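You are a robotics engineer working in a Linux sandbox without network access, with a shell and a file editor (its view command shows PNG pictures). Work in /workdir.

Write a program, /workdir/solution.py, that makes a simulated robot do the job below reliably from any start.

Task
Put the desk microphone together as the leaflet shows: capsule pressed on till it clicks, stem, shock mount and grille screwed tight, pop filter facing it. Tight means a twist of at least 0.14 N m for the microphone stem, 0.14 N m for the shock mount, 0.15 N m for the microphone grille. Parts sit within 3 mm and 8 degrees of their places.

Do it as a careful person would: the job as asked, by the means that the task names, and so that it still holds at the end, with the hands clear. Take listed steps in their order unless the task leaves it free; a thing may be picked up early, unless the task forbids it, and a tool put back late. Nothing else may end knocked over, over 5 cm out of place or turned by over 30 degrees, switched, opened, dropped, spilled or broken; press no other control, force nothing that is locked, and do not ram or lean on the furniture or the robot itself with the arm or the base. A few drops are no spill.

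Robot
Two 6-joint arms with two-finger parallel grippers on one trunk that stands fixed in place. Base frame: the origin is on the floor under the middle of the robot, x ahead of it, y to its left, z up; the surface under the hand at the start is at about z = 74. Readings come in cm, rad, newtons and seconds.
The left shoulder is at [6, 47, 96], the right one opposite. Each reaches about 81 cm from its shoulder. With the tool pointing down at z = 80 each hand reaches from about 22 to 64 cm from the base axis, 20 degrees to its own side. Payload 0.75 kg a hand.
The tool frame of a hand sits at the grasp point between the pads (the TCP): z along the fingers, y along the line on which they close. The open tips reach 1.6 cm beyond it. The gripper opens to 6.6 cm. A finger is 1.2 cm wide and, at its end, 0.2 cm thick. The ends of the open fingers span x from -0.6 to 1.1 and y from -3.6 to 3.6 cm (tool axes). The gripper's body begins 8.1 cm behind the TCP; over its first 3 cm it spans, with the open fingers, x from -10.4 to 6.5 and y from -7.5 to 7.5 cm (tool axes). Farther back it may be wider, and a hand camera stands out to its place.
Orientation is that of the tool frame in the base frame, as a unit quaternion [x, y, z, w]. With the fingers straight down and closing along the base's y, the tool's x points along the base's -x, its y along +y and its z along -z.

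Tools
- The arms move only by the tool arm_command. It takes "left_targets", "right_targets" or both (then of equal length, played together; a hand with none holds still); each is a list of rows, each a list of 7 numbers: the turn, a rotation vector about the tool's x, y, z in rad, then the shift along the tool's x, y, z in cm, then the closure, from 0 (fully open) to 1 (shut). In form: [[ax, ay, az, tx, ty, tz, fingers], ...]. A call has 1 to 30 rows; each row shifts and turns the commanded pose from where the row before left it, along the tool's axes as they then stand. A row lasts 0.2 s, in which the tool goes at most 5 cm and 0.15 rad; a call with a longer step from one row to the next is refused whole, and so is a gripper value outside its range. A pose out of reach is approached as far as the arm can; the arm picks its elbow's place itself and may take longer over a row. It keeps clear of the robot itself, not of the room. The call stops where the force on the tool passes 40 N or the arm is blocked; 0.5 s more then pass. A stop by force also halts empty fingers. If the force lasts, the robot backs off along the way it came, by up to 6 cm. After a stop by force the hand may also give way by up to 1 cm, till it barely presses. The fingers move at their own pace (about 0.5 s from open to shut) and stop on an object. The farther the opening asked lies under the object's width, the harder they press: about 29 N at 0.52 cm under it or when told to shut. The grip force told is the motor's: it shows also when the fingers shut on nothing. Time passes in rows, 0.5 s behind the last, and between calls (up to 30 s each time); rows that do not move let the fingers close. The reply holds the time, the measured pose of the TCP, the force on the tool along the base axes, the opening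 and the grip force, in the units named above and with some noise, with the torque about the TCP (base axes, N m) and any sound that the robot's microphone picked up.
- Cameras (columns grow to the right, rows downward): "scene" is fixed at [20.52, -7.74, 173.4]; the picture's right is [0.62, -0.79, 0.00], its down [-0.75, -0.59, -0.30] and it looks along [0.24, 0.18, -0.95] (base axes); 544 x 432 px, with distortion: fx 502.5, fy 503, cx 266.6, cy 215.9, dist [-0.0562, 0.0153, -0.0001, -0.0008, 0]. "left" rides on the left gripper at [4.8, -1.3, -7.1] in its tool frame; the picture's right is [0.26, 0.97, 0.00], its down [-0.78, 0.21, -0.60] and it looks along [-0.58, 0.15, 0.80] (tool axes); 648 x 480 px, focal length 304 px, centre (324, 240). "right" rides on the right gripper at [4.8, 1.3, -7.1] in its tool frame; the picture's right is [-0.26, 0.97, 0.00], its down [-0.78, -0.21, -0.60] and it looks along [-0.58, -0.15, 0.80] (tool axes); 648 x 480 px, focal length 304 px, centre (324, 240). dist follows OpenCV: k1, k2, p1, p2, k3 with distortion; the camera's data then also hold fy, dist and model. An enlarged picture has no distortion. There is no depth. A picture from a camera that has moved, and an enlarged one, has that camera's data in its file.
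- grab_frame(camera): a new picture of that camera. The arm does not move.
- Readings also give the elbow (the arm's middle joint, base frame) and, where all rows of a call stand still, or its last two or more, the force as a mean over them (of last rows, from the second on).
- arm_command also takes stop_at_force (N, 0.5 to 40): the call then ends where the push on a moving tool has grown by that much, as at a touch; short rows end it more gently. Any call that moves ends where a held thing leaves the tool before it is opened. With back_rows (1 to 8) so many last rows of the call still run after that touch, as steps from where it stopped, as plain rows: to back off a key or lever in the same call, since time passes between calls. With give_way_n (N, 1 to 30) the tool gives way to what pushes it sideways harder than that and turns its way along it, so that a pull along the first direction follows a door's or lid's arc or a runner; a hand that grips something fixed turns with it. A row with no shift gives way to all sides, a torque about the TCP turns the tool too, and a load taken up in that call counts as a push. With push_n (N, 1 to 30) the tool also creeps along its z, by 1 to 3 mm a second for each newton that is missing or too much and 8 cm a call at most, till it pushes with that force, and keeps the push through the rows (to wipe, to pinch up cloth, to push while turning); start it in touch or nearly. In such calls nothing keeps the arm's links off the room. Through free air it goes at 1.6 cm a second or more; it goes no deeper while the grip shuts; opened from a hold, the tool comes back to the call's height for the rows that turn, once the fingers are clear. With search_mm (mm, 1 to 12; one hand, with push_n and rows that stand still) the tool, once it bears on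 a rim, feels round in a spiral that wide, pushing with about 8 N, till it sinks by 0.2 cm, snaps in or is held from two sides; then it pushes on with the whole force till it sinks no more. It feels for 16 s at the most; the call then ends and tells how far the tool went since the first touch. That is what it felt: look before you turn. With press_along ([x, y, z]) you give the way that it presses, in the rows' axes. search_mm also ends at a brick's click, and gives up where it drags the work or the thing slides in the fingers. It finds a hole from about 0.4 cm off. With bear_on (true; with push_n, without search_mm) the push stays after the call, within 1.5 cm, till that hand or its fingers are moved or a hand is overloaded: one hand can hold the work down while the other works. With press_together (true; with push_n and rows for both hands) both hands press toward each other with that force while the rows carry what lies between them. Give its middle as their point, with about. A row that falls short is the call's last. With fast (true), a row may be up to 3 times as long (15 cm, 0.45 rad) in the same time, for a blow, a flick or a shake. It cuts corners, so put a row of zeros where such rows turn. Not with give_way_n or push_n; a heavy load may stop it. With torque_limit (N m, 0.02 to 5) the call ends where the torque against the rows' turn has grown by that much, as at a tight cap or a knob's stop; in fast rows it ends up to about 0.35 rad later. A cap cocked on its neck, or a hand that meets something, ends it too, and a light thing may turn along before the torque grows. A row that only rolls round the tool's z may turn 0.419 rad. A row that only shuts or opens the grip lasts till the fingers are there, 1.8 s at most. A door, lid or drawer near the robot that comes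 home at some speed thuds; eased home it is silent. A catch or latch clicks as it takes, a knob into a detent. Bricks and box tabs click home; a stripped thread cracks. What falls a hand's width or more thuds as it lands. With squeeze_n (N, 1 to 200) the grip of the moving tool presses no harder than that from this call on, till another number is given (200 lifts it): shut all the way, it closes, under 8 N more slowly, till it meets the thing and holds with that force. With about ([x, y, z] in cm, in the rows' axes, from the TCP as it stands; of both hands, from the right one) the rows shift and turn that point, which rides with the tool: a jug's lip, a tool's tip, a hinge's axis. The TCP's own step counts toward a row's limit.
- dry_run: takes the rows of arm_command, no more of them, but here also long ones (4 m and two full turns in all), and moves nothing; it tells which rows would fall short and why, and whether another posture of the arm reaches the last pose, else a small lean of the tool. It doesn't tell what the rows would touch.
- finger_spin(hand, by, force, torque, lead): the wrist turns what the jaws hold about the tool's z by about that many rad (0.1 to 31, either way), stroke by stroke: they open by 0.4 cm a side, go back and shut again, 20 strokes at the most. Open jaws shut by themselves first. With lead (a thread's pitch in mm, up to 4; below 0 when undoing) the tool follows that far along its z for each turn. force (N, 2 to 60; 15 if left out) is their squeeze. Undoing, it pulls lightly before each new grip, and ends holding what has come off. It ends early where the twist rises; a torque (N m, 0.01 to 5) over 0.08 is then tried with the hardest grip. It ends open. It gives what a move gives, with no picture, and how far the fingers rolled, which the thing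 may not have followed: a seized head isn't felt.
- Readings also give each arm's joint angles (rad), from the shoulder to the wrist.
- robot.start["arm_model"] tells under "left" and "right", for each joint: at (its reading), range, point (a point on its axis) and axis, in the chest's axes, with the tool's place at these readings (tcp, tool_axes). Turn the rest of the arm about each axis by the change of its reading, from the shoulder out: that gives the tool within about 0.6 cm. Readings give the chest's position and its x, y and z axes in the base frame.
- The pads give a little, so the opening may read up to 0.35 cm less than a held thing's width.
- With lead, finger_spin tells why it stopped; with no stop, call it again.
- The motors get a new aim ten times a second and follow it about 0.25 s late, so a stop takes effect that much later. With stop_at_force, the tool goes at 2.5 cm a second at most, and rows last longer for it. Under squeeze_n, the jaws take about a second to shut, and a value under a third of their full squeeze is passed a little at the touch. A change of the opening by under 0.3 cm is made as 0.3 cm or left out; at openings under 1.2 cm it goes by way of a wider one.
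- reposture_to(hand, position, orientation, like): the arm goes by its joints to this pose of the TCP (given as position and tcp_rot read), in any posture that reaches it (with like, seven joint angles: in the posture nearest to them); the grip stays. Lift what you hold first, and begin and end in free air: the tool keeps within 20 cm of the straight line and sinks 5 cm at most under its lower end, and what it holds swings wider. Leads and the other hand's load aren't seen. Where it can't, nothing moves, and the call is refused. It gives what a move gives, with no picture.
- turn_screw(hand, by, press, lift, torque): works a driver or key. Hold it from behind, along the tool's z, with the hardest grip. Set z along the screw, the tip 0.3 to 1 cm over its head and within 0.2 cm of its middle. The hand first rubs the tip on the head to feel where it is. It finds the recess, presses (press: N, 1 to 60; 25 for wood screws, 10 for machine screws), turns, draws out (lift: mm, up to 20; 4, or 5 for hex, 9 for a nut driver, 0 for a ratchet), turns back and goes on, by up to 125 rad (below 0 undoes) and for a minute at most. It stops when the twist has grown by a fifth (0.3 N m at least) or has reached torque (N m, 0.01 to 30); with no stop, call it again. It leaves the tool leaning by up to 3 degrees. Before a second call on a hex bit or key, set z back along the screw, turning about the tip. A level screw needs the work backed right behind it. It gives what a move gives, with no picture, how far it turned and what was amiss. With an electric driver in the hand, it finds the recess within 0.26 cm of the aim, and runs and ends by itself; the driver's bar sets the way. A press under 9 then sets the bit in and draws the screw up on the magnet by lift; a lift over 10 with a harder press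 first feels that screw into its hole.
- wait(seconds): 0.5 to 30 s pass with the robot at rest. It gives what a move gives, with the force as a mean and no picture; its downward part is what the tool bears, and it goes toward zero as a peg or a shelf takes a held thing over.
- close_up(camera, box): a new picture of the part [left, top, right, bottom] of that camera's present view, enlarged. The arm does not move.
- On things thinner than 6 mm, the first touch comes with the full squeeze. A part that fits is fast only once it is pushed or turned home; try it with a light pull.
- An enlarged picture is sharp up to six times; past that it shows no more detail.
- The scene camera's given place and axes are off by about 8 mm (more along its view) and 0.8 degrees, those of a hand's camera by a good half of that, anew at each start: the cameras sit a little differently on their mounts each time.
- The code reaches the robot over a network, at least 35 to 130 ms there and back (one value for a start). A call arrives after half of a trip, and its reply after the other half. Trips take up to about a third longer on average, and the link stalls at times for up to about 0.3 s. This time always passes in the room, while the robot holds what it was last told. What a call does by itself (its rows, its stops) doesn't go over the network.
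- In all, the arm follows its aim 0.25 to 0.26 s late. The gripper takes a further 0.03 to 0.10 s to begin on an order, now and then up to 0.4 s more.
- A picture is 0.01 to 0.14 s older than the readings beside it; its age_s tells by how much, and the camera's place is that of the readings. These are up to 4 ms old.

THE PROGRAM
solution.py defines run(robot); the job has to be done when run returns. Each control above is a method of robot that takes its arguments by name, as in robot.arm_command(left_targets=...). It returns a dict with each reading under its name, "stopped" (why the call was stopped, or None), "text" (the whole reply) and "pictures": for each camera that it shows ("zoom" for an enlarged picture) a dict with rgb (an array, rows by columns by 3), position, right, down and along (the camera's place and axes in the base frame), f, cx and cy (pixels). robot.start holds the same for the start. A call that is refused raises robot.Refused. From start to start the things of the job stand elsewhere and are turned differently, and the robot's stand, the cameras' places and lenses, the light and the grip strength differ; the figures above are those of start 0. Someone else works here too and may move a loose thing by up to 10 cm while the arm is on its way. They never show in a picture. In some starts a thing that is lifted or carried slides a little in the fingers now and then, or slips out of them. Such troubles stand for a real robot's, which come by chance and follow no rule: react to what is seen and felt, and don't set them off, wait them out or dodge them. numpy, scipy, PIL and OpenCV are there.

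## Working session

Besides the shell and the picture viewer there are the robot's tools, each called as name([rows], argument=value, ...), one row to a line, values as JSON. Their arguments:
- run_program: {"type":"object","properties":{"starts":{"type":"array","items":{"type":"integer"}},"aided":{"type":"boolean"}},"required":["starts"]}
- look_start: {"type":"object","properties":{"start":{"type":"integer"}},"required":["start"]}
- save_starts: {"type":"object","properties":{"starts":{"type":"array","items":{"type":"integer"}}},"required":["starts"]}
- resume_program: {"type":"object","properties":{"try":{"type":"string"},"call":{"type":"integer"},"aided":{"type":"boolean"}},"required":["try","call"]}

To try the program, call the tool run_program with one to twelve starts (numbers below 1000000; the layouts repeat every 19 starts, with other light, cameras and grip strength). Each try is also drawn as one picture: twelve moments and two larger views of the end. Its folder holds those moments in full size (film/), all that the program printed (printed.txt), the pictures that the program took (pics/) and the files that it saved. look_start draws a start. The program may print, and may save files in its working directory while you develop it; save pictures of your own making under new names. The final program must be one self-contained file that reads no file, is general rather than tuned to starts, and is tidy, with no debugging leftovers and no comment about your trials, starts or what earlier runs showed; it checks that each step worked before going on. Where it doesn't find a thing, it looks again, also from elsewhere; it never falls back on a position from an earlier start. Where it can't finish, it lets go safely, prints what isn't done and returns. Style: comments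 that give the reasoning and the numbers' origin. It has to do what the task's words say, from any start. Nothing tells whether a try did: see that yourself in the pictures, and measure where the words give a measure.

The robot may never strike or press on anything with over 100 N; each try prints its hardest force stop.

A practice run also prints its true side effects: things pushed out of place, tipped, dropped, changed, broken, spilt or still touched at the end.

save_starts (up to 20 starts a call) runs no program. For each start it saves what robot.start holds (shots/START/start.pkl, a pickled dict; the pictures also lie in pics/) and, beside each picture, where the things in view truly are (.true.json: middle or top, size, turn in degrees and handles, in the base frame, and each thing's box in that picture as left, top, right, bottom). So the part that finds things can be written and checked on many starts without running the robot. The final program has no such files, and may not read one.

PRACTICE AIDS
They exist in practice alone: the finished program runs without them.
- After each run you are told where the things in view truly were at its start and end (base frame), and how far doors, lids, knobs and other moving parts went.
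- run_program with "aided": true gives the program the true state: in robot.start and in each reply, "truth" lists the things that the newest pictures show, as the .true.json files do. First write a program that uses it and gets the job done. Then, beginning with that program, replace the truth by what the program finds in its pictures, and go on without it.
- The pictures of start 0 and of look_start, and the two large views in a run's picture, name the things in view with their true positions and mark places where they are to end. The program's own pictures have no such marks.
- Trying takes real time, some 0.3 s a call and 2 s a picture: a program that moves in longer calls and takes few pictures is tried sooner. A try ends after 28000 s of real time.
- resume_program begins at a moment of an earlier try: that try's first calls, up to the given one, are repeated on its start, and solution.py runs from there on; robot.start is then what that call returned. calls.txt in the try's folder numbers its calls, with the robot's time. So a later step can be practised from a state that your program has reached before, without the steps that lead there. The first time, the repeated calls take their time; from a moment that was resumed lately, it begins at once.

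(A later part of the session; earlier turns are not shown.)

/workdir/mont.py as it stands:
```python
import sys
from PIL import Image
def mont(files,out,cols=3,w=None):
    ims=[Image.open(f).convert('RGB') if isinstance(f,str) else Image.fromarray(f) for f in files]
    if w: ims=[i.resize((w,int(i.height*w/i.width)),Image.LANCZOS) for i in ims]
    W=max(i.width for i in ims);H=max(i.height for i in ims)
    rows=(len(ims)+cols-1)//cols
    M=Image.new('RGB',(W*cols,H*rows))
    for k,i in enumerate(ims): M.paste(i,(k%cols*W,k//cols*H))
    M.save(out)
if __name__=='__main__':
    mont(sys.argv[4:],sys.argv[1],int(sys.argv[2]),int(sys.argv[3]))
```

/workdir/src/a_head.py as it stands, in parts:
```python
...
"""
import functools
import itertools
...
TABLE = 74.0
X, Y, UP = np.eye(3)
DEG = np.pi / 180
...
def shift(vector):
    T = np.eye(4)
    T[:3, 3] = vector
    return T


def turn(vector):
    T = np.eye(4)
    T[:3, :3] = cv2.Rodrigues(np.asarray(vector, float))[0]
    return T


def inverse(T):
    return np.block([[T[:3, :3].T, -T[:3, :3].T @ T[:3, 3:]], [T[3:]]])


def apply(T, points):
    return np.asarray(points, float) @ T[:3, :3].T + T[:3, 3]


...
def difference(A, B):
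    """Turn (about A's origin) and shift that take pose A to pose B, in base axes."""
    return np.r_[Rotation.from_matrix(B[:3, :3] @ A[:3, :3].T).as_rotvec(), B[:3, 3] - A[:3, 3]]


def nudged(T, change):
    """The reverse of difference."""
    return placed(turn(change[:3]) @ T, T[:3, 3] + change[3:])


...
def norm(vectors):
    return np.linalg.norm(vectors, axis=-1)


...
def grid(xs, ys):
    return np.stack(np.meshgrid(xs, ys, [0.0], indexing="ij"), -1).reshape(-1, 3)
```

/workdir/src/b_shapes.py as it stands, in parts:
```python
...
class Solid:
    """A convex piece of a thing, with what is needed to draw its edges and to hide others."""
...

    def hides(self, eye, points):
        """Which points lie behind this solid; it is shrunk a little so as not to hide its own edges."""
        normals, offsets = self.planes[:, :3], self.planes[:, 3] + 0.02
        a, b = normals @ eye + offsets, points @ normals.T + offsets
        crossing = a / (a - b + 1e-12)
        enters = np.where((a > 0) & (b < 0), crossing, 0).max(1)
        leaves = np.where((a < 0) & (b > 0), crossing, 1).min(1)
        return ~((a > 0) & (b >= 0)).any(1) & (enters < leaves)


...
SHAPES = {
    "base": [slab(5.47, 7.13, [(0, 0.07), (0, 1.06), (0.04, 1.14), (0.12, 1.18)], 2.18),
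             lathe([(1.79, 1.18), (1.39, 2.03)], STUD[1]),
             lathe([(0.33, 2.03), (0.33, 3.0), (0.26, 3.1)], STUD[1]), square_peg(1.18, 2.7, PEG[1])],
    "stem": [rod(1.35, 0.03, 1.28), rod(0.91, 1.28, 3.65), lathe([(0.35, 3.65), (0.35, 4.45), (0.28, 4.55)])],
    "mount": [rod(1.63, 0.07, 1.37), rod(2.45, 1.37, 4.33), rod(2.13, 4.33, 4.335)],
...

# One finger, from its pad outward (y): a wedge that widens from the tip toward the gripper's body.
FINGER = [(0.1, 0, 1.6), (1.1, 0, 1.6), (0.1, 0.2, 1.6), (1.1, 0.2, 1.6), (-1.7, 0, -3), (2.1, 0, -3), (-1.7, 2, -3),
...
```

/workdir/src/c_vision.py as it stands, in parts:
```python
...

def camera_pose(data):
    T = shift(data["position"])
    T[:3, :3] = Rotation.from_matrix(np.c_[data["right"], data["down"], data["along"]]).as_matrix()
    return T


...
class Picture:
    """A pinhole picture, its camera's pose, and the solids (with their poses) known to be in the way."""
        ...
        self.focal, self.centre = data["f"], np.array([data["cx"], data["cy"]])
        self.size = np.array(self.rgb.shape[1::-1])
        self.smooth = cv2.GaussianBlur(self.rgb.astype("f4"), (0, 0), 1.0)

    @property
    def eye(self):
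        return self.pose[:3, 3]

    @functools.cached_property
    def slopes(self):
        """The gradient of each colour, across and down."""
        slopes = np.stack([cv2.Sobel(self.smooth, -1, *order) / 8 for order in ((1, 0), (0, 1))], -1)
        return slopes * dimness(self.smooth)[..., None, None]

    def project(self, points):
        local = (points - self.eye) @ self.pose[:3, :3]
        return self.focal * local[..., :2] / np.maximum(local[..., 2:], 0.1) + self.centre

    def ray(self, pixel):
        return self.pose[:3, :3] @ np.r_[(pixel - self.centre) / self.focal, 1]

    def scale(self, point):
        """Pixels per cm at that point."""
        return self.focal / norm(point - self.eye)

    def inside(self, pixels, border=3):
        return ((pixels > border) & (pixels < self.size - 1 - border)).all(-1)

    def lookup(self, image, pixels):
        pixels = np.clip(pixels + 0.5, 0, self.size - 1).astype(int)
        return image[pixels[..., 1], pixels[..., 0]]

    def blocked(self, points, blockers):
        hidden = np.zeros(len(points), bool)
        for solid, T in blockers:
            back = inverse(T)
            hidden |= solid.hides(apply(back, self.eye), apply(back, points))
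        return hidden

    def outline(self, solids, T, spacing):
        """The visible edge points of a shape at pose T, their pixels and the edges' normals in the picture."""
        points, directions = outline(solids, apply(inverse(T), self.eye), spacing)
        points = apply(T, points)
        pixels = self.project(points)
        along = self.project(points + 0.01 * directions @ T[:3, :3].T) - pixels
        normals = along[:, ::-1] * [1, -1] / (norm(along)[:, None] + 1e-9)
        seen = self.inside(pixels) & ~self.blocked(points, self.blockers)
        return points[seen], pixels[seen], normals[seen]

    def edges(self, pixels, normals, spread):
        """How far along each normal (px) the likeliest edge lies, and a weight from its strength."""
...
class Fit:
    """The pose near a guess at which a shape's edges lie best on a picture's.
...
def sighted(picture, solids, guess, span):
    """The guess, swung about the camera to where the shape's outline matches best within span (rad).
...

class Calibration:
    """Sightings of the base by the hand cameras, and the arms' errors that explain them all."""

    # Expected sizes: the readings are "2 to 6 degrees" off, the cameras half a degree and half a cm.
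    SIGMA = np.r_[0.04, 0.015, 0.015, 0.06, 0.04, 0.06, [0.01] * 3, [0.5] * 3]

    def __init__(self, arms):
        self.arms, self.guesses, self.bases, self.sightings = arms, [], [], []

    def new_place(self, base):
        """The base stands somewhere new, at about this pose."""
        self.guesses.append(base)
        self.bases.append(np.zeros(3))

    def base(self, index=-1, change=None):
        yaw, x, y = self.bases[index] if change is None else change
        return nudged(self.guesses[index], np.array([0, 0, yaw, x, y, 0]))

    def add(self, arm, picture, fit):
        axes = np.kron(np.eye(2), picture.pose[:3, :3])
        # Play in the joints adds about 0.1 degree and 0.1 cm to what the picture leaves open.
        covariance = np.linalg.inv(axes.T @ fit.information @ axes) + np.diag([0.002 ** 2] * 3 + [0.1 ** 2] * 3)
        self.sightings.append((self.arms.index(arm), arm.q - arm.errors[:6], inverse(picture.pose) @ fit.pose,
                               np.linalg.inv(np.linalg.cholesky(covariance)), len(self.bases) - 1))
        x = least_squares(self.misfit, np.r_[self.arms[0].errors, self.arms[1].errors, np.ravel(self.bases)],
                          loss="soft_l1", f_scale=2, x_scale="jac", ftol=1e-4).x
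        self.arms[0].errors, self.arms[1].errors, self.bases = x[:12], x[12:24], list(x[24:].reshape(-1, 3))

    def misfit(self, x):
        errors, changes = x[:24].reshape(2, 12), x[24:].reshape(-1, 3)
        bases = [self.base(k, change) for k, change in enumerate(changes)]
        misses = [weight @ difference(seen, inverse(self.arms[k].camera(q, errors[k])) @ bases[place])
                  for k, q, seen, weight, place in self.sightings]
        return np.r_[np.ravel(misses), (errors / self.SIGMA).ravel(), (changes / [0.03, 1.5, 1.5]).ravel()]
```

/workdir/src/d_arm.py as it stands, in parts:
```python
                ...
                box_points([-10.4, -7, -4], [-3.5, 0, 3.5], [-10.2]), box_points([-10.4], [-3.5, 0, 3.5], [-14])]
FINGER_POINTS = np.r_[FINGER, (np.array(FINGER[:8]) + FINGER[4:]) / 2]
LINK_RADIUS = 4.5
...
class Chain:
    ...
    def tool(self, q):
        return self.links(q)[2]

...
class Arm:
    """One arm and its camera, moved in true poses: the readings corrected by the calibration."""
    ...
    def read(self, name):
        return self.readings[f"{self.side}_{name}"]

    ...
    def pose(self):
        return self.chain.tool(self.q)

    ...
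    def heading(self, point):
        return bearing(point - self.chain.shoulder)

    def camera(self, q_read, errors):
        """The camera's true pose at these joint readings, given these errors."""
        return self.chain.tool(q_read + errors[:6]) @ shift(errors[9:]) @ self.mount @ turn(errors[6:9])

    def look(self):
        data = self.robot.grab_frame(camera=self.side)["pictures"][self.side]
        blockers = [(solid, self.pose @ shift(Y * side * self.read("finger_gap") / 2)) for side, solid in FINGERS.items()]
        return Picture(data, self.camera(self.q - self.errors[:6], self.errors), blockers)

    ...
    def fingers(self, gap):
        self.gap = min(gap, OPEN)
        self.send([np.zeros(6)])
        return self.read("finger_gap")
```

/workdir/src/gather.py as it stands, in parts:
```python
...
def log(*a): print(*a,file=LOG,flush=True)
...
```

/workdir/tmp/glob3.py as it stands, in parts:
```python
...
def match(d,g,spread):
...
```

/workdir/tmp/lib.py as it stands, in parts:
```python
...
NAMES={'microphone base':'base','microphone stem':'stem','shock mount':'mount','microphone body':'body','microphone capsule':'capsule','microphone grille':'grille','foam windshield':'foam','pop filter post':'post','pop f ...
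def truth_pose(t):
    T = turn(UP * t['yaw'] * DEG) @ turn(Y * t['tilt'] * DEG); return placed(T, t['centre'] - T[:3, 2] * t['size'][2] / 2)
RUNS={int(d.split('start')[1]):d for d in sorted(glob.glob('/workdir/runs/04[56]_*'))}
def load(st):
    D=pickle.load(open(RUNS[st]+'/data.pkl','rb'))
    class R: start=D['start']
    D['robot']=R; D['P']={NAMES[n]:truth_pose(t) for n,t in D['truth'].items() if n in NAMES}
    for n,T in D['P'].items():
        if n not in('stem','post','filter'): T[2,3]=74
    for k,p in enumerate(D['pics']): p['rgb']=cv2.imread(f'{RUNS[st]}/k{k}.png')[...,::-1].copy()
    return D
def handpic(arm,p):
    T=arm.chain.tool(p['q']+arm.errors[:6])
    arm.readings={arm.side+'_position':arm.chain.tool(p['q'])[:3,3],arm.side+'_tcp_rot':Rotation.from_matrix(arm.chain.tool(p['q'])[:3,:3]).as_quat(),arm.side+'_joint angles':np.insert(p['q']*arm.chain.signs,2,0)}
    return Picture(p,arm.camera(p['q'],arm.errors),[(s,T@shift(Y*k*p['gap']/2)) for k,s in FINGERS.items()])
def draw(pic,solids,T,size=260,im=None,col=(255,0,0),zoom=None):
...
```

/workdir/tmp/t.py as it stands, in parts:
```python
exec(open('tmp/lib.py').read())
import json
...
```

```bash
cd /workdir; export OMP_NUM_THREADS=1 OPENBLAS_NUM_THREADS=1
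python3 - <<'E'
s=open('src/b_shapes.py').read()
b=s.index('# One finger')
s=s[:b]+'''# One finger, from its pad outward (y), as four cross-sections from the tip to the gripper's body.
FINGER = np.array([[(x, y, z) for x in xs for y in (-0.08, back)] for xs, back, z in (
    ((0, 1.2), 0.2, 1.6), ((-0.55, 1.9), 0.9, -1.5), ((-1.0, 2.6), 2.0, -3.7), ((-1.8, 2.6), 2.4, -8))])
FINGERS = [(side, Solid(FINGER[k:k + 2].reshape(-1, 3) * [1, side, 1])) for side in (-1, 1) for k in range(3)]
# The lines that outline an open finger in its hand's pictures: the tip, the pad's far edge and the back.
FINGER_LINES = np.array([[(0.2, 3.23, 1.56), (0.9, 3.23, 1.56)], [(0.05, 3.23, 1.4), (-0.4, 3.23, -1.05)],
                         [(1.21, 2.95, 1.4), (1.74, 3.84, -1.05)]])
'''
open('src/b_shapes.py','w').write(s)
s=open('src/d_arm.py').read()
s=s.replace("FINGER_POINTS = np.r_[FINGER, (np.array(FINGER[:8]) + FINGER[4:]) / 2]","FINGER_POINTS = np.r_[FINGER, (FINGER[:-1] + FINGER[1:]) / 2].reshape(-1, 3)")
s=s.replace("for side, solid in FINGERS.items()]","for side, solid in FINGERS]")
open('src/d_arm.py','w').write(s)
s=open('tmp/lib.py').read().replace("FINGERS.items()","FINGERS"); open('tmp/lib.py','w').write(s)
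s=open('src/c_vision.py').read()
a=s.index('class Calibration')
s=s[:a]+'''class Calibration:
    """Sightings of the base and of the fingers by the hand cameras, and the arms' errors that explain them."""

    # Expected sizes: the readings are "2 to 6 degrees" off, the cameras half a degree and half a cm.
    SIGMA = np.r_[0.03, 0.012, 0.015, 0.05, 0.03, 0.05, [0.01] * 3, [0.5] * 3]

    def __init__(self, arms):
        self.arms, self.guesses, self.bases, self.sightings, self.fingers = arms, [], [], [], {}

    def new_place(self, base):
        """The base stands somewhere new, at about this pose."""
        self.guesses.append(base)
        self.bases.append(np.zeros(3))

    def base(self, index=-1, change=None):
        yaw, x, y = self.bases[index] if change is None else change
        return nudged(self.guesses[index], np.array([0, 0, yaw, x, y, 0]))

    def add_base(self, arm, picture, fit):
        axes = np.kron(np.eye(2), picture.pose[:3, :3])
        # Play in the joints adds about 0.1 degree and 0.1 cm to what the picture leaves open.
        covariance = np.linalg.inv(axes.T @ fit.information @ axes) + np.diag([0.002 ** 2] * 3 + [0.1 ** 2] * 3)
        self.sightings.append((self.arms.index(arm), arm.q - arm.errors[:6], inverse(picture.pose) @ fit.pose,
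                               np.linalg.inv(np.linalg.cholesky(covariance)), len(self.bases) - 1))
        self.solve()

    def add_fingers(self, arm, pictures):
        """In the median of pictures from many poses only the fingers stay sharp."""
        picture = copy.copy(pictures[0])
        picture.smooth = np.median([p.smooth for p in pictures], 0)
        lines = np.r_[FINGER_LINES, FINGER_LINES * [1, -1, 1]]
        points = np.linspace(lines[:, 0], lines[:, 1], 10)
        for spread in (8, 5, 3, 2):
            picture.pose = arm.on_mount(arm.errors)
            pixels = picture.project(points)
            along = np.gradient(pixels, axis=0).reshape(-1, 2)
            pixels, normals = pixels.reshape(-1, 2), along[:, ::-1] * [1, -1] / norm(along)[:, None]
            offsets, strengths = picture.edges(pixels, normals, spread)
            self.fingers[self.arms.index(arm)] = (picture, points.reshape(-1, 3), pixels + normals * offsets[:, None],
                                                  normals * strengths[:, None] / spread)
            self.solve()

    def solve(self):
        x = least_squares(self.misfit, np.r_[self.arms[0].errors, self.arms[1].errors, np.ravel(self.bases)],
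                          loss="soft_l1", f_scale=2, x_scale="jac", ftol=1e-4).x
        self.arms[0].errors, self.arms[1].errors, self.bases = x[:12], x[12:24], list(x[24:].reshape(-1, 3))

    def misfit(self, x):
        errors, changes = x[:24].reshape(2, 12), x[24:].reshape(-1, 3)
        bases = [self.base(k, change) for k, change in enumerate(changes)]
        mounts = [arm.on_mount(own) for arm, own in zip(self.arms, errors)]
        misses = [weight @ difference(seen, inverse(self.arms[k].chain.tool(q + errors[k, :6]) @ mounts[k]) @ bases[place])
                  for k, q, seen, weight, place in self.sightings]
        for k, (picture, points, pixels, normals) in self.fingers.items():
            picture.pose = mounts[k]
            misses.append(((picture.project(points) - pixels) * normals).sum(1))
        return np.concatenate([*misses, (errors / self.SIGMA).ravel(), (changes / [0.03, 1.5, 1.5]).ravel()])
'''
open('src/c_vision.py','w').write(s)
s=open('src/d_arm.py').read()
a=s.index('    def camera(self'); b=s.index('    def look')
s=s[:a]+'''    def on_mount(self, errors):
        """The camera's true pose in the tool frame, given these errors."""
        return shift(errors[9:]) @ self.mount @ turn(errors[6:9])

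'''+s[b:]
s=s.replace("self.camera(self.q - self.errors[:6], self.errors)","self.pose @ self.on_mount(self.errors)")
open('src/d_arm.py','w').write(s)
s=open('src/a_head.py').read().replace("import functools","import copy\nimport functools"); open('src/a_head.py','w').write(s)
s=open('tmp/lib.py').read().replace("arm.camera(p['q'],arm.errors)","T@arm.on_mount(arm.errors)"); open('tmp/lib.py','w').write(s)
E
cat > tmp/cal3.py <<'E'
exec(open('tmp/lib.py').read())
rng=np.random.default_rng(int(sys.argv[1])); M=[]
for st in sorted(RUNS)[int(sys.argv[1])::2]:
    t0=time.time(); D=load(st); arms=[Arm(D['robot'],h) for h in('left','right')]; C=Calibration(arms); B=D['P']['base']
    C.new_place(nudged(B,np.r_[0,0,rng.normal()*.02,rng.normal(size=2)*1.2,0])); Q=[]
    for arm in arms:
        pics=[]
        for p in D['pics']:
            if p['tag']!='cal' or p['side']!=arm.side: continue
            pic=handpic(arm,p); n=len(pics); pics.append(pic)
            g=sighted(pic,SHAPES['base'],C.base(),.24 if n<1 else .12 if n<4 else .04); fit=Fit(pic,SHAPES['base'],g,[.15]*3+[3]*3,.7); Q.append(int(fit.quality*10))
            if fit.quality>.5: C.add_base(arm,pic,fit)
        C.add_fingers(arm,pics)
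    x=np.r_[arms[0].errors,arms[1].errors,np.ravel(C.bases)]; r=C.misfit(x); n=6*len(C.sightings); rf=r[n:n+120]*2; r=r[:n]
    E=[]
    for p in D['pics']:
        if p['tag'] in('mount','body','capsule','grille','foam'):
            pic=handpic(arms[p['side']=='right'],p); f=Fit(pic,SHAPES[p['tag']],D['P'][p['tag']],[.003,.003,.001,1,1,.02]); E.append(norm(difference(D['P'][p['tag']],f.pose)[3:5]))
    d=difference(B,C.base())
    print(st,f'rms {r.std():.2f} max {abs(r).max():.1f} fing {np.median(abs(rf)):.2f} {abs(rf).max():.1f} base',d[2]/DEG//.1/10,d[3:5],'parts',np.array(E),f'{time.time()-t0:.0f}s')
    pickle.dump(([a.errors for a in arms],C.base()),open(f'tmp/err{st}.pkl','wb'))
    if st==3:
        for k in (0,1):
            pic=C.fingers[k][0]; im=(255*(pic.smooth/255)**.6).astype('u1').copy()
            for side,s in FINGERS:
                cv2.polylines(im,[cv2.convexHull(pic.project(s.corners+Y*side*3.3).astype('i4'))],True,(255,0,0))
            M.append(im[150:])
        mont(M,'tmp/a.png',2)
E
(python3 tmp/cal3.py 0 & python3 tmp/cal3.py 1; wait) | sort -n
```

```text
0 rms 0.51 max 1.6 fing 0.42 3.2 base -0.7 [0.77 0.5 ] parts [0.25 0.42 0.59 0.35 0.66] 10s
1 rms 0.62 max 2.0 fing 0.30 2.2 base 1.2 [ 0.01 -0.01] parts [0.22 0.21 0.1  0.1  0.11] 10s
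2 rms 0.51 max 1.5 fing 0.32 2.1 base 0.2 [ 0.15 -0.01] parts [0.06 0.22 0.16 0.15 0.24] 9s
3 rms 0.59 max 2.0 fing 0.32 2.0 base 0.6 [-0.07  0.05] parts [0.32 0.16 0.09 0.11 0.21] 10s
4 rms 0.54 max 1.7 fing 0.30 1.9 base -0.7 [ 0.32 -0.04] parts [0.21 0.16 0.17 0.35 0.22] 10s
5 rms 0.54 max 1.3 fing 0.24 2.0 base 0.7 [ 0.48 -0.3 ] parts [0.41 0.42 0.33 0.29 0.23] 10s
6 rms 0.57 max 2.1 fing 0.30 1.9 base 0.6 [-0.    1.26] parts [0.29 0.36 0.37 0.39 0.27] 10s
7 rms 0.59 max 1.7 fing 0.29 2.2 base -0.3 [ 0.83 -0.53] parts [0.2  0.14 0.61 0.43 0.14] 9s
8 rms 0.42 max 1.5 fing 0.25 1.8 base -0.1 [ 0.61 -0.25] parts [0.66 0.25 0.53 0.07 0.66] 9s
9 rms 0.56 max 1.8 fing 0.27 2.1 base 0.0 [ 0.44 -0.  ] parts [0.34 0.05 0.16 0.26 0.17] 9s
10 rms 0.58 max 2.3 fing 0.19 1.8 base -0.6 [ 0.28 -0.11] parts [0.17 0.12 0.12 0.25 0.22] 9s
11 rms 0.65 max 2.4 fing 0.31 1.9 base 0.4 [-0.25 -0.06] parts [0.28 0.08 0.33 0.39 0.26] 9s
12 rms 0.54 max 2.6 fing 0.34 2.0 base -0.3 [0.1 0.3] parts [0.41 0.05 0.35 0.23 0.15] 10s
18 rms 0.60 max 1.9 fing 0.32 2.4 base 0.2 [0.79 0.34] parts [0.27 0.62 0.83 0.23 0.06] 9s
```

View /workdir/tmp/a.png

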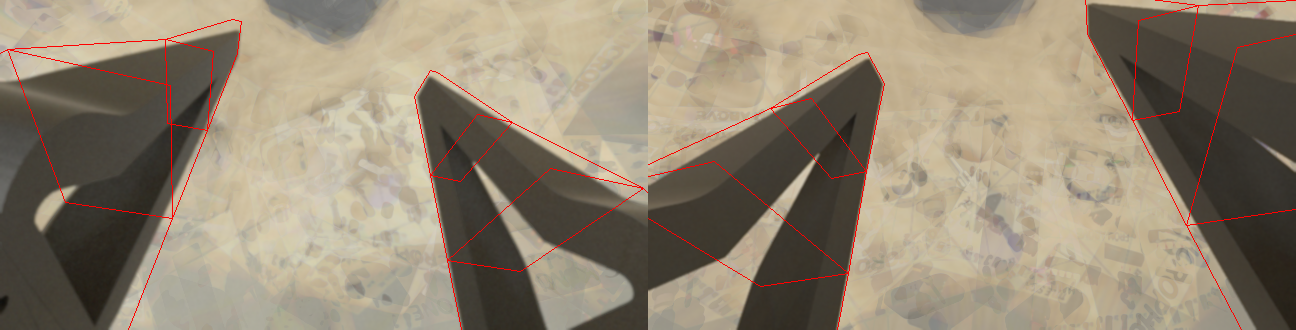

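```bash
cd /workdir; export OMP_NUM_THREADS=1 OPENBLAS_NUM_THREADS=1
python3 - <<'E'
s=open('src/c_vision.py').read()
s=s.replace('''    def project(self, points):''','''    @functools.cached_property
    def facing(self):
        """The strength of the edges that face each of eight directions; it is capped, so that all count alike."""
        along = np.array([norm(self.slopes @ [np.cos(a), np.sin(a)]) for a in np.arange(8) * np.pi / 8], "f4")
        return [cv2.dilate(np.clip((along[k] - 0.7 * along[k - 4] - 1) / 4, 0, 1), None) for k in range(8)]

    @functools.cached_property
    def tints(self):
        """Each pixel's brightness, blueness and redness, as logs of ratios to the table's colour."""
        logs = np.log(self.smooth + 4)
        pixels = self.project(DESK)
        seen = self.inside(pixels) & ~self.blocked(DESK, self.blockers)
        table = np.median(self.lookup(logs, pixels[seen]) if seen.any() else logs.reshape(-1, 3), 0)
        return (logs - table) @ np.array([[1 / 3, -1, 1], [1 / 3, 0, -1], [1 / 3, 1, 0]], "f4")

    def project(self, points):''')
s=s.replace('''    def outline(self, solids, T, spacing):''','''    def mask(self, pieces):
        """The pixels covered by these solids, each with its pose."""
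        mask = np.zeros(self.rgb.shape[:2], np.uint8)
        for solid, T in pieces:
            cv2.fillConvexPoly(mask, cv2.convexHull(self.project(apply(T, solid.corners)).round().astype("i4")), 1)
        return mask

    def outline(self, solids, T, spacing):''')
s=s.replace('''def camera_pose(data):''','''DESK = grid(np.arange(26, 66, 2), np.arange(-44, 30, 2)) + UP * TABLE  # mostly bare table


def camera_pose(data):''')
open('src/c_vision.py','w').write(s)
E
cat > tmp/col.py <<'E'
exec(open('tmp/lib.py').read())
R={}
for st in sorted(RUNS):
    D=load(st); arms=[Arm(D['robot'],h) for h in('left','right')]; E,B=pickle.load(open(f'tmp/err{st}.pkl','rb'))
    for a,e in zip(arms,E): a.errors=e
    for p in D['pics']:
        if p['tag']=='cal': continue
        pic=Picture(p,p['pose']) if p['tag']=='scene' else handpic(arms[p['side']=='right'],p)
        for n,T in D['P'].items():
            if p['tag'] not in('scene',n): continue
            g=sighted(pic,SHAPES[n],T,.03); f=Fit(pic,SHAPES[n],g,[.02,.02,.03,1,1,.3],.4)
            m=cv2.erode(pic.mask([(s,f.pose) for s in SHAPES[n]]),None)>0
            R.setdefault((n,p['tag']=='scene'),[]).append(np.r_[f.quality,np.median(pic.tints[m],0),pic.tints[m][:,0].std()])
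for k in sorted(R): r=np.array(R[k]); print(k,len(r),np.median(r,0),r.min(0),r.max(0))
E
python3 tmp/col.py
```

```text
('base', True) 14 [ 0.93 -0.74  0.39 -0.13  0.16] [ 0.83 -0.84  0.37 -0.15  0.15] [ 0.95 -0.42  0.43 -0.12  0.23]
('board', True) 13 [ 0.78 -0.44 -0.24  0.14  0.33] [ 0.73 -0.52 -0.31  0.13  0.31] [ 0.82 -0.38 -0.2   0.15  0.46]
('body', False) 14 [ 0.73 -0.21  0.08 -0.05  0.2 ] [ 0.38 -0.49 -0.22 -0.07  0.14] [0.84 0.09 0.16 0.08 0.33]
('body', True) 14 [ 0.7  -0.29  0.04 -0.03  0.19] [ 0.52 -0.53 -0.28 -0.1   0.12] [0.84 0.51 0.28 0.07 0.46]
('capsule', False) 14 [ 0.72 -0.73 -0.33  0.03  0.39] [ 0.66 -0.96 -0.53 -0.    0.31] [ 0.82 -0.56 -0.16  0.07  0.43]
('capsule', True) 14 [ 0.71 -0.75 -0.21  0.01  0.33] [ 0.59 -0.89 -0.39 -0.1   0.22] [ 0.8  -0.56  0.28  0.07  0.4 ]
('filter', False) 14 [ 0.83 -1.    0.27 -0.08  0.31] [ 0.79 -1.11  0.24 -0.11  0.28] [ 0.87 -0.9   0.31 -0.07  0.34]
('filter', True) 14 [ 0.74 -1.05  0.23 -0.07  0.3 ] [ 0.68 -1.11  0.21 -0.08  0.26] [ 0.88 -1.    0.27 -0.06  0.37]
('foam', False) 14 [ 1.   -0.5   1.28 -0.5   0.1 ] [ 0.99 -0.52  1.17 -0.51  0.08] [ 1.   -0.41  1.3  -0.46  0.11]
('foam', True) 14 [ 1.   -0.49  1.29 -0.51  0.06] [ 0.79 -0.66  1.07 -0.54  0.03] [ 1.   -0.48  1.32 -0.39  0.31]
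('grille', False) 14 [ 0.83 -0.39  0.26 -0.09  0.39] [ 0.65 -0.48  0.18 -0.09  0.29] [ 0.89 -0.23  0.28 -0.07  0.43]
('grille', True) 14 [ 0.72 -0.42  0.25 -0.08  0.4 ] [ 0.53 -0.53  0.17 -0.1   0.32] [ 0.89 -0.34  0.28 -0.05  0.48]
('mount', False) 14 [ 0.67 -1.03  0.38 -0.12  0.6 ] [ 0.41 -1.62  0.35 -0.17  0.5 ] [ 0.84 -0.9   0.42 -0.1   0.69]
('mount', True) 14 [ 0.61 -1.07  0.35 -0.12  0.51] [ 0.4  -1.82  0.03 -0.12  0.24] [ 0.9  -0.67  0.37  0.01  0.63]
('post', False) 14 [ 0.84 -0.86  0.01  0.01  0.34] [ 0.41 -0.91 -0.1  -0.01  0.3 ] [ 0.87 -0.67  0.08  0.06  0.41]
('post', True) 14 [ 0.78 -0.9  -0.01  0.03  0.31] [ 0.7  -1.   -0.1  -0.    0.28] [ 0.9  -0.61  0.08  0.06  0.57]
('stem', False) 14 [ 0.75 -0.28  0.21 -0.07  0.36] [ 0.47 -0.45  0.11 -0.13  0.15] [ 0.9   0.19  0.38 -0.03  0.5 ]
('stem', True) 14 [ 0.69 -0.41  0.25 -0.09  0.37] [ 0.59 -0.53  0.12 -0.11  0.14] [ 0.95 -0.02  0.34 -0.03  0.47]
```

```bash
cd /workdir; cat > tmp/t.py <<'E'
exec(open('tmp/lib.py').read())
for st in sorted(RUNS):
    D=pickle.load(open(RUNS[st]+'/data.pkl','rb')); P={NAMES[n]:truth_pose(t) for n,t in D['truth'].items() if n in NAMES}
    if 'board' in P: print(st,P['board'][:3,3],D['truth']['peg board']['yaw'],difference(np.eye(4),inverse(P['board'])@P['post'])[2:],difference(np.eye(4),inverse(P['board'])@P['filter'])[2:],P['stem'][2,3].round(2),D['truth']['microphone stem']['tilt'])
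print(list(D['truth']), D['truth']['microphone stem'])
E
python3 tmp/t.py
```

```text
0 [ 53.1  -12.7   73.95] -59.0 [ 0.   -4.94 -0.07  1.2 ] [ 0.    3.5  -0.    1.25] 75.6 100
1 [ 54.   -20.9   73.95] -76.0 [ 0.   -4.95 -0.    1.2 ] [ 0.    3.49 -0.05  1.25] 75.6 100
2 [ 57.9  -18.6   73.95] -86.0 [ 0.   -5.01  0.05  1.2 ] [ 0.    3.51 -0.04  1.25] 75.6 100
3 [ 58.4  -20.3   73.95] -73.0 [ 0.   -5.03 -0.03  1.2 ] [ 0.    3.45 -0.01  1.25] 75.6 100
4 [ 56.6  -22.4   73.95] -91.0 [ 0.   -5.    0.01  1.2 ] [ 0.    3.5  -0.04  1.25] 75.6 100
5 [ 54.2  -17.4   73.95] -68.0 [ 0.   -4.94  0.05  1.2 ] [ 0.    3.55 -0.03  1.25] 75.6 100
6 [ 52.6  -13.3   73.95] -114.0 [ 0.   -5.06  0.05  1.2 ] [0.   3.49 0.02 1.25] 75.6 100
7 [ 55.6  -27.4   73.95] -88.0 [ 0.   -5.    0.07  1.2 ] [ 0.    3.5  -0.02  1.25] 75.6 100
9 [ 54.5  -22.1   73.95] -51.0 [ 0.   -5.04 -0.03  1.2 ] [0.   3.48 0.01 1.25] 75.6 100
10 [ 58.1  -11.3   73.95] -80.0 [ 0.   -4.98 -0.04  1.2 ] [0.   3.45 0.   1.25] 75.6 100
11 [ 61.4  -28.2   73.95] -76.0 [ 0.   -4.97 -0.1   1.2 ] [ 0.    3.49 -0.05  1.25] 75.6 100
12 [ 59.   -23.3   73.95] -56.0 [ 0.   -5.05  0.03  1.2 ] [ 0.    3.47 -0.05  1.25] 75.6 100
18 [ 57.8  -27.2   73.95] -103.0 [ 0.   -5.02 -0.03  1.2 ] [ 0.    3.49 -0.01  1.25] 75.6 100
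['microphone base', 'microphone body', 'foam windshield', 'pop filter post', 'pop filter', 'microphone stem', 'shock mount', 'microphone capsule', 'microphone grille', 'peg board', 'red sign letter', 'microphone leaflet', 'pink sign letter', 'wooden grip', 'orange sign letter', 'purple sign letter', 'blue sign letter', 'sign rail', 'yellow sign letter'] {'name': 'microphone stem', 'centre': [61.7, 8.2, 75.2], 'size': [2.7, 2.7, 4.6], 'yaw': -108.0, 'tilt': 100, 'foot_top_z': [73.4, 76.9]}
```

```bash
cd /workdir; export OMP_NUM_THREADS=1 OPENBLAS_NUM_THREADS=1
cat >> src/b_shapes.py <<'E'

# At first the post and the filter stand on the board's pegs; the three are looked for as one shape.
RACKED = {"board": np.eye(4), "post": shift([-5, 0, 1.25]), "filter": shift([3.5, 0, 1.25])}
SHAPES["rack"] = [solid.moved(T) for name, T in RACKED.items() for solid in SHAPES[name]]
CORNERS = {name: np.concatenate([solid.corners for solid in solids]) for name, solids in SHAPES.items()}
HEIGHT = {name: corners[:, 2].max() for name, corners in CORNERS.items()}
ROUND = ("stem", "mount", "body", "capsule", "grille", "foam")

# Each part's median brightness, blueness and redness (logs of ratios to the table), and their spread.
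TINTS = {"base": (-0.7, 0.39, -0.13), "rack": (-0.65, -0.05, 0.05), "stem": (-0.3, 0.23, -0.08), "mount": (-1.15, 0.36, -0.12),
         "body": (-0.25, 0.0, -0.03), "capsule": (-0.75, -0.25, 0.01), "grille": (-0.4, 0.25, -0.08), "foam": (-0.5, 1.28, -0.5),
         "post": (-0.85, 0.0, 0.02), "filter": (-1.0, 0.25, -0.08)}
TINT_SPREAD = np.array([0.35, 0.2, 0.08])


def middle(name, T):
    return apply(T, UP * HEIGHT[name] / 2)


def resting(name, spot, heading=0.0, tilt=0.0):
    """The part's pose on the table with its middle over spot, its axis tipped toward heading."""
    T = turn(UP * heading) @ turn(Y * tilt)
    return shift(np.r_[spot[:2] - middle(name, T)[:2], TABLE + 0.07 - apply(T, CORNERS[name])[:, 2].min()]) @ T
E
python3 - <<'E'
s=open('src/b_shapes.py').read()
s=s.replace('''    def hides(self, eye, points):''','''    def moved(self, T):
        return Solid(apply(T, self.corners))

    def hides(self, eye, points):''')
open('src/b_shapes.py','w').write(s)
s=open('src/c_vision.py').read()
s=s.replace('''class Calibration:''','''def best_match(picture, name, guess, radius):
    """How well the part's outline matches at best when shifted level by up to radius, and the pose there."""
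    centre = middle(name, guess)
    scale = picture.scale(centre)
    _, pixels, normals = picture.outline(SHAPES[name], guess, HEIGHT[name] ** 0.5 / 5)
    if len(pixels) < 20:
        return 0, guess
    width = 2 * int(radius * scale) + 1
    ways = np.round(np.arctan2(normals[:, 1], normals[:, 0]) * 8 / np.pi).astype(int) % 8
    scores = sum(cv2.getRectSubPix(picture.facing[way], (width, width), pixel.round()) for way, pixel in zip(ways, pixels))
    _, score, _, where = cv2.minMaxLoc(scores)
    ray = picture.ray(picture.project(centre) + where - width // 2)
    return score / len(pixels), shift(picture.eye + ray * (centre[2] - picture.eye[2]) / ray[2] - centre) @ guess


def likeness(picture, name, fit):
    """The fit's quality, lowered where the colour is wrong or there is no table round it (as in the leaflet)."""
    mask = picture.mask([(solid, fit.pose) for solid in SHAPES[name]])
    clear = picture.mask(picture.blockers) == 0
    inner = (cv2.erode(mask, None) > 0) & clear
    around = (cv2.dilate(mask, None, iterations=int(picture.scale(fit.pose[:3, 3]))) > mask) & clear
    if not inner.any() or not around.any():
        return 0
    wrong = norm((np.median(picture.tints[inner], 0) - TINTS[name]) / TINT_SPREAD)
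    return fit.quality * np.exp(-(wrong / 2.5) ** 2) * min(1, 0.5 + picture.bare[around].mean())


def find(picture, name, guesses, radius, tilting=0.01):
    """The likeness and pose of the best matches for the part near these guesses, best first."""
    fits = []
    for _, T in sorted((best_match(picture, name, T, radius) for T in guesses), key=lambda match: -match[0]):
        if all(norm(difference(T, other) * [3, 3, 3, 1, 1, 1]) > 1.5 for other, _ in fits):
            fits.append((T, Fit(picture, SHAPES[name], T, [tilting, tilting, 0.15, 0.5, 0.5, 0.1 + 2 * tilting])))
        if len(fits) == 12:
            break
    return sorted(((likeness(picture, name, fit), fit.pose) for _, fit in fits), key=lambda found: -found[0])


class Calibration:''')
s=s.replace('''    def project(self, points):''','''    @functools.cached_property
    def bare(self):
        """Where the table shows, lit or in shadow."""
        return (abs(self.tints - [-0.15, -0.02, 0]) < [0.5, 0.13, 0.065]).all(-1)

    def project(self, points):''')
open('src/c_vision.py','w').write(s)
E
cat > tmp/det.py <<'E'
exec(open('tmp/lib.py').read())
M=[]
for st in sorted(RUNS)[int(sys.argv[1])::2]:
    D=load(st); p=D['pics'][0]; pic=Picture(p,p['pose']); P=D['P']; P['rack']=P['post']@inverse(RACKED['post']); o=f'{st}'; t0=time.time()
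    spots=grid(np.arange(27,72,7),np.arange(-39,40,7))
    for n in('base','rack',*ROUND):
        yaws=np.arange(0,360,12 if n=='stem' else 8)*DEG if n in('base','rack','stem') else [0]
        S=[s for s in spots if pic.inside(pic.project(s+UP*TABLE))]
        F=find(pic,n,[resting(n,s,y,100*DEG*(n=='stem')) for s in S for y in yaws],4.5)
        ok=[norm(middle(n,T)-middle(n,P[n]))<3 and (n in ROUND[1:] or norm(difference(T,P[n])[:3])<.3) for _,T in F]
        o+=f" {n} {max([s for (s,_),k in zip(F,ok) if k],default=0):.2f}/{max([s for (s,_),k in zip(F,ok) if not k],default=0):.2f}"
    print(o,f'{time.time()-t0:.0f}s',flush=True); cv2.imwrite(f'tmp/bare{st}.png',(pic.rgb*(1-.7*pic.bare[...,None]))[...,::-1])
E
(python3 tmp/det.py 0 & python3 tmp/det.py 1; wait) | sort -n; python3 mont.py tmp/a.png 4 450 tmp/bare{0,2,4,6,7,8,10,18}.png
```

```text
0 base 0.93/0.63 rack 0.52/0.37 stem 0.60/0.44 mount 0.44/0.27 body 0.63/0.30 capsule 0.69/0.26 grille 0.78/0.49 foam 0.99/0.00 28s
1 base 0.76/0.46 rack 0.51/0.27 stem 0.71/0.39 mount 0.78/0.20 body 0.63/0.40 capsule 0.69/0.28 grille 0.83/0.59 foam 0.99/0.00 28s
2 base 0.80/0.58 rack 0.60/0.40 stem 0.86/0.27 mount 0.16/0.34 body 0.42/0.38 capsule 0.00/0.24 grille 0.72/0.43 foam 0.59/0.00 23s
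3 base 0.92/0.68 rack 0.56/0.30 stem 0.64/0.27 mount 0.80/0.28 body 0.53/0.35 capsule 0.63/0.27 grille 0.67/0.40 foam 1.00/0.00 28s
4 base 0.93/0.65 rack 0.49/0.26 stem 0.63/0.34 mount 0.75/0.21 body 0.53/0.40 capsule 0.79/0.31 grille 0.56/0.42 foam 0.99/0.00 25s
5 base 0.00/0.73 rack 0.51/0.24 stem 0.00/0.72 mount 0.68/0.22 body 0.65/0.38 capsule 0.75/0.29 grille 0.71/0.57 foam 1.00/0.00 23s
6 base 0.64/0.49 rack 0.58/0.36 stem 0.65/0.24 mount 0.77/0.21 body 0.21/0.44 capsule 0.73/0.28 grille 0.88/0.26 foam 0.50/0.00 24s
7 base 0.88/0.59 rack 0.52/0.25 stem 0.67/0.40 mount 0.76/0.21 body 0.56/0.31 capsule 0.64/0.25 grille 0.60/0.56 foam 0.85/0.00 23s
8 base 0.93/0.69 rack 0.61/0.40 stem 0.76/0.37 mount 0.47/0.17 body 0.44/0.36 capsule 0.68/0.41 grille 0.88/0.37 foam 0.79/0.00 23s
9 base 0.94/0.65 rack 0.50/0.32 stem 0.58/0.20 mount 0.84/0.17 body 0.23/0.44 capsule 0.72/0.21 grille 0.69/0.28 foam 1.00/0.00 24s
10 base 0.91/0.63 rack 0.51/0.35 stem 0.75/0.28 mount 0.52/0.25 body 0.40/0.40 capsule 0.54/0.24 grille 0.70/0.40 foam 0.97/0.00 23s
11 base 0.92/0.62 rack 0.49/0.25 stem 0.69/0.23 mount 0.47/0.19 body 0.43/0.36 capsule 0.55/0.13 grille 0.66/0.36 foam 0.96/0.00 24s
12 base 0.56/0.44 rack 0.46/0.23 stem 0.55/0.21 mount 0.48/0.14 body 0.57/0.39 capsule 0.70/0.15 grille 0.71/0.66 foam 0.98/0.00 24s
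18 base 0.88/0.64 rack 0.59/0.44 stem 0.72/0.47 mount 0.80/0.33 body 0.54/0.35 capsule 0.64/0.31 grille 0.70/0.53 foam 0.69/0.00 24s[ WARN:0@28.346] global loadsave.cpp:1063 imwrite_ Unsupported depth image for selected encoder is fallbacked to CV_8U.
[ WARN:0@28.844] global loadsave.cpp:1063 imwrite_ Unsupported depth image for selected encoder is fallbacked to CV_8U.
```

View /workdir/tmp/a.png

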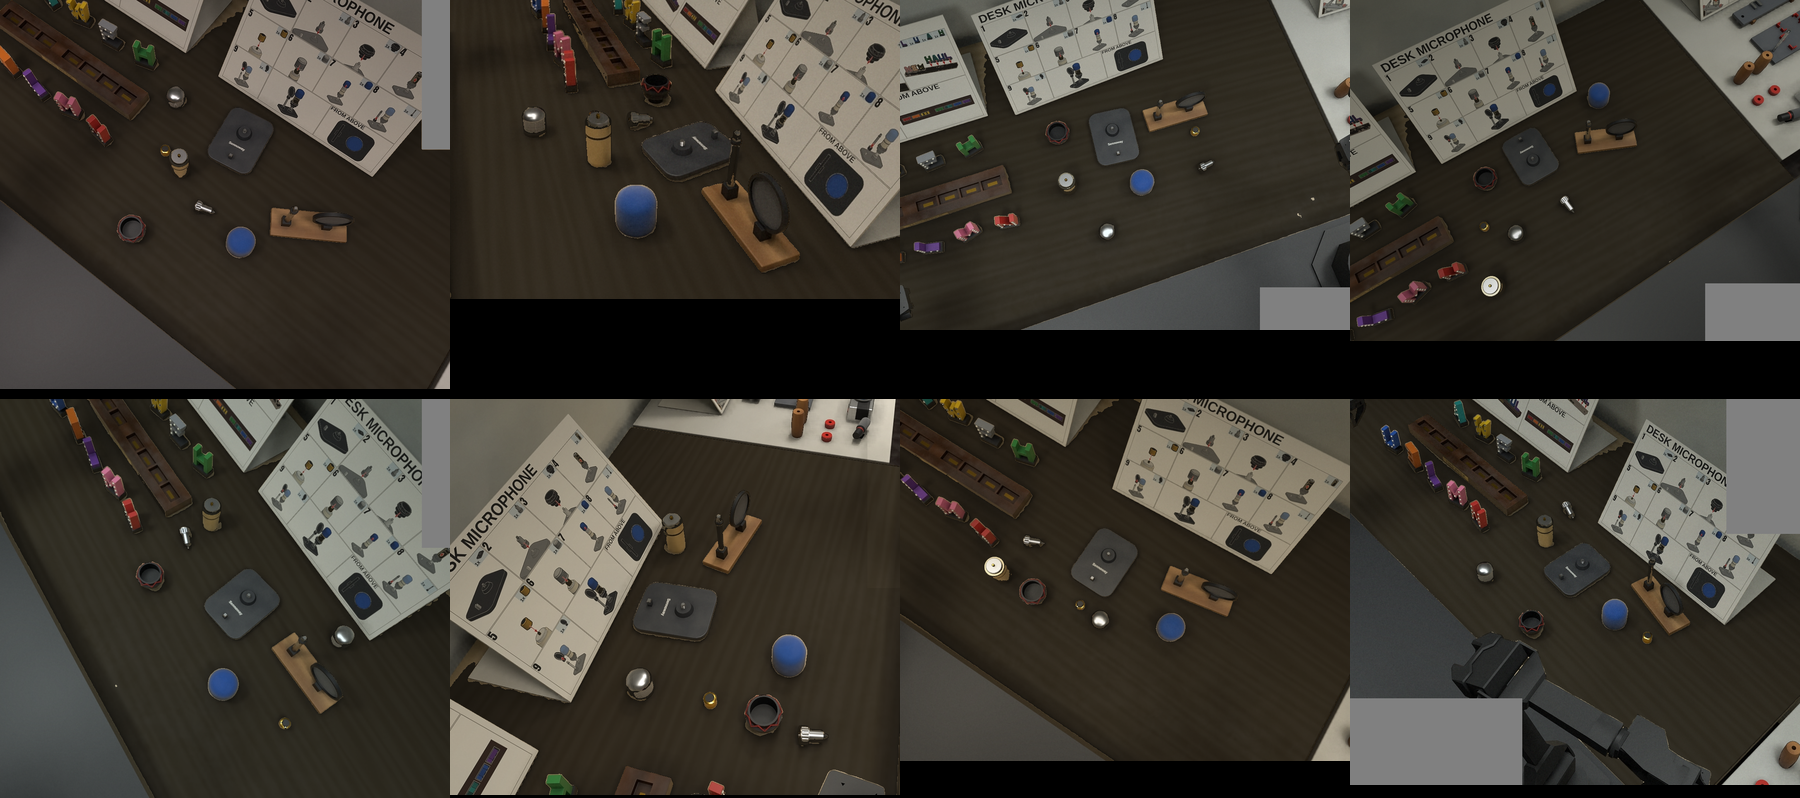

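```bash
cd /workdir; export OMP_NUM_THREADS=1 OPENBLAS_NUM_THREADS=1
cat > tmp/t.py <<'E'
exec(open('tmp/lib.py').read())
M=[]
for st,n in((5,'base'),(5,'stem'),(12,'grille'),(7,'grille'),(9,'body'),(2,'mount'),(10,'body')):
    D=load(st); p=D['pics'][0]; pic=Picture(p,p['pose']); P=D['P']
    spots=grid(np.arange(27,72,7),np.arange(-39,40,7)); yaws=np.arange(0,360,12 if n=='stem' else 8)*DEG if n in('base','rack','stem') else [0]
    F=find(pic,n,[resting(n,s,y,100*DEG*(n=='stem')) for s in spots for y in yaws if pic.inside(pic.project(s+UP*TABLE))],4.5)
    print(st,n,[(round(s,2),difference(P[n],T)[3:].round(1).tolist()) for s,T in F[:3]]); M.append([draw(pic,SHAPES[n],T,170) for s,T in F[:2]])
mont([m[0] for m in M]+[m[1] for m in M],'tmp/a.png',7)
E
python3 tmp/t.py
```

```text
5 base [(np.float64(0.73), [1.8, -2.4, 0.1]), (np.float64(0.56), [3.5, -4.1, 0.0]), (np.float64(0.5), [1.9, -2.4, 0.1])]
5 stem [(np.float64(0.72), [2.0, -2.4, 0.0]), (np.float64(0.46), [-1.0, -3.5, 0.0]), (np.float64(0.31), [-0.9, 16.8, 0.0])]
12 grille [(np.float64(0.71), [0.9, 0.9, 0.0]), (np.float64(0.66), [9.2, 41.9, -0.0]), (np.float64(0.39), [-14.0, 38.7, 0.0])]
7 grille [(np.float64(0.6), [-0.3, -0.6, 0.0]), (np.float64(0.56), [-7.2, 39.2, -0.0]), (np.float64(0.38), [-3.1, 60.8, -0.0])]
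9 body [(np.float64(0.44), [-4.0, -8.7, -0.0]), (np.float64(0.23), [0.1, 1.1, 0.0]), (np.float64(0.2), [21.3, 57.7, 0.0])]
2 mount [(np.float64(0.34), [7.8, 23.5, 0.0]), (np.float64(0.16), [1.5, -0.4, 0.0]), (np.float64(0.16), [-22.9, -4.6, -0.0])]
10 body [(np.float64(0.4), [-1.5, 1.5, 0.0]), (np.float64(0.4), [1.7, -23.1, -0.0]), (np.float64(0.18), [17.9, -31.6, -0.0])]
```

View /workdir/tmp/a.png

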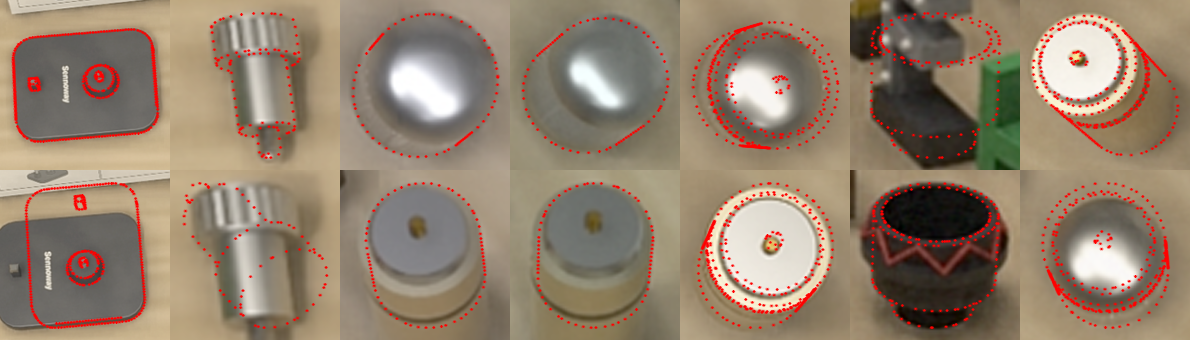

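```bash
cd /workdir; export OMP_NUM_THREADS=1 OPENBLAS_NUM_THREADS=1
cat > tmp/t.py <<'E'
exec(open('tmp/lib.py').read())
M=[]
for st,n in((1,'mount'),(2,'mount'),(8,'mount'),(9,'mount'),(3,'body'),(3,'stem'),(3,'capsule'),(3,'grille'),(3,'post'),(3,'filter')):
    D=load(st); arms=[Arm(D['robot'],h) for h in('left','right')]; E,B=pickle.load(open(f'tmp/err{st}.pkl','rb'))
    for a,e in zip(arms,E): a.errors=e
    p=[p for p in D['pics'] if p['tag']==n][0]; pic=handpic(arms[p['side']=='right'],p)
    s,T=find(pic,n,[D['P'][n]],1.5)[0]; print(n,round(s,2),end='; '); M.append(draw(pic,SHAPES[n],T,320,zoom=3.5 if n not in('post','filter','body') else 2.2))
mont(M,'tmp/a.png',5)
E
python3 tmp/t.py
```

```text
mount 0.55; mount 0.41; mount 0.49; mount 0.41; body 0.64; stem 0.78; capsule 0.66; grille 0.68; post 0.84; filter 0.87; 
```

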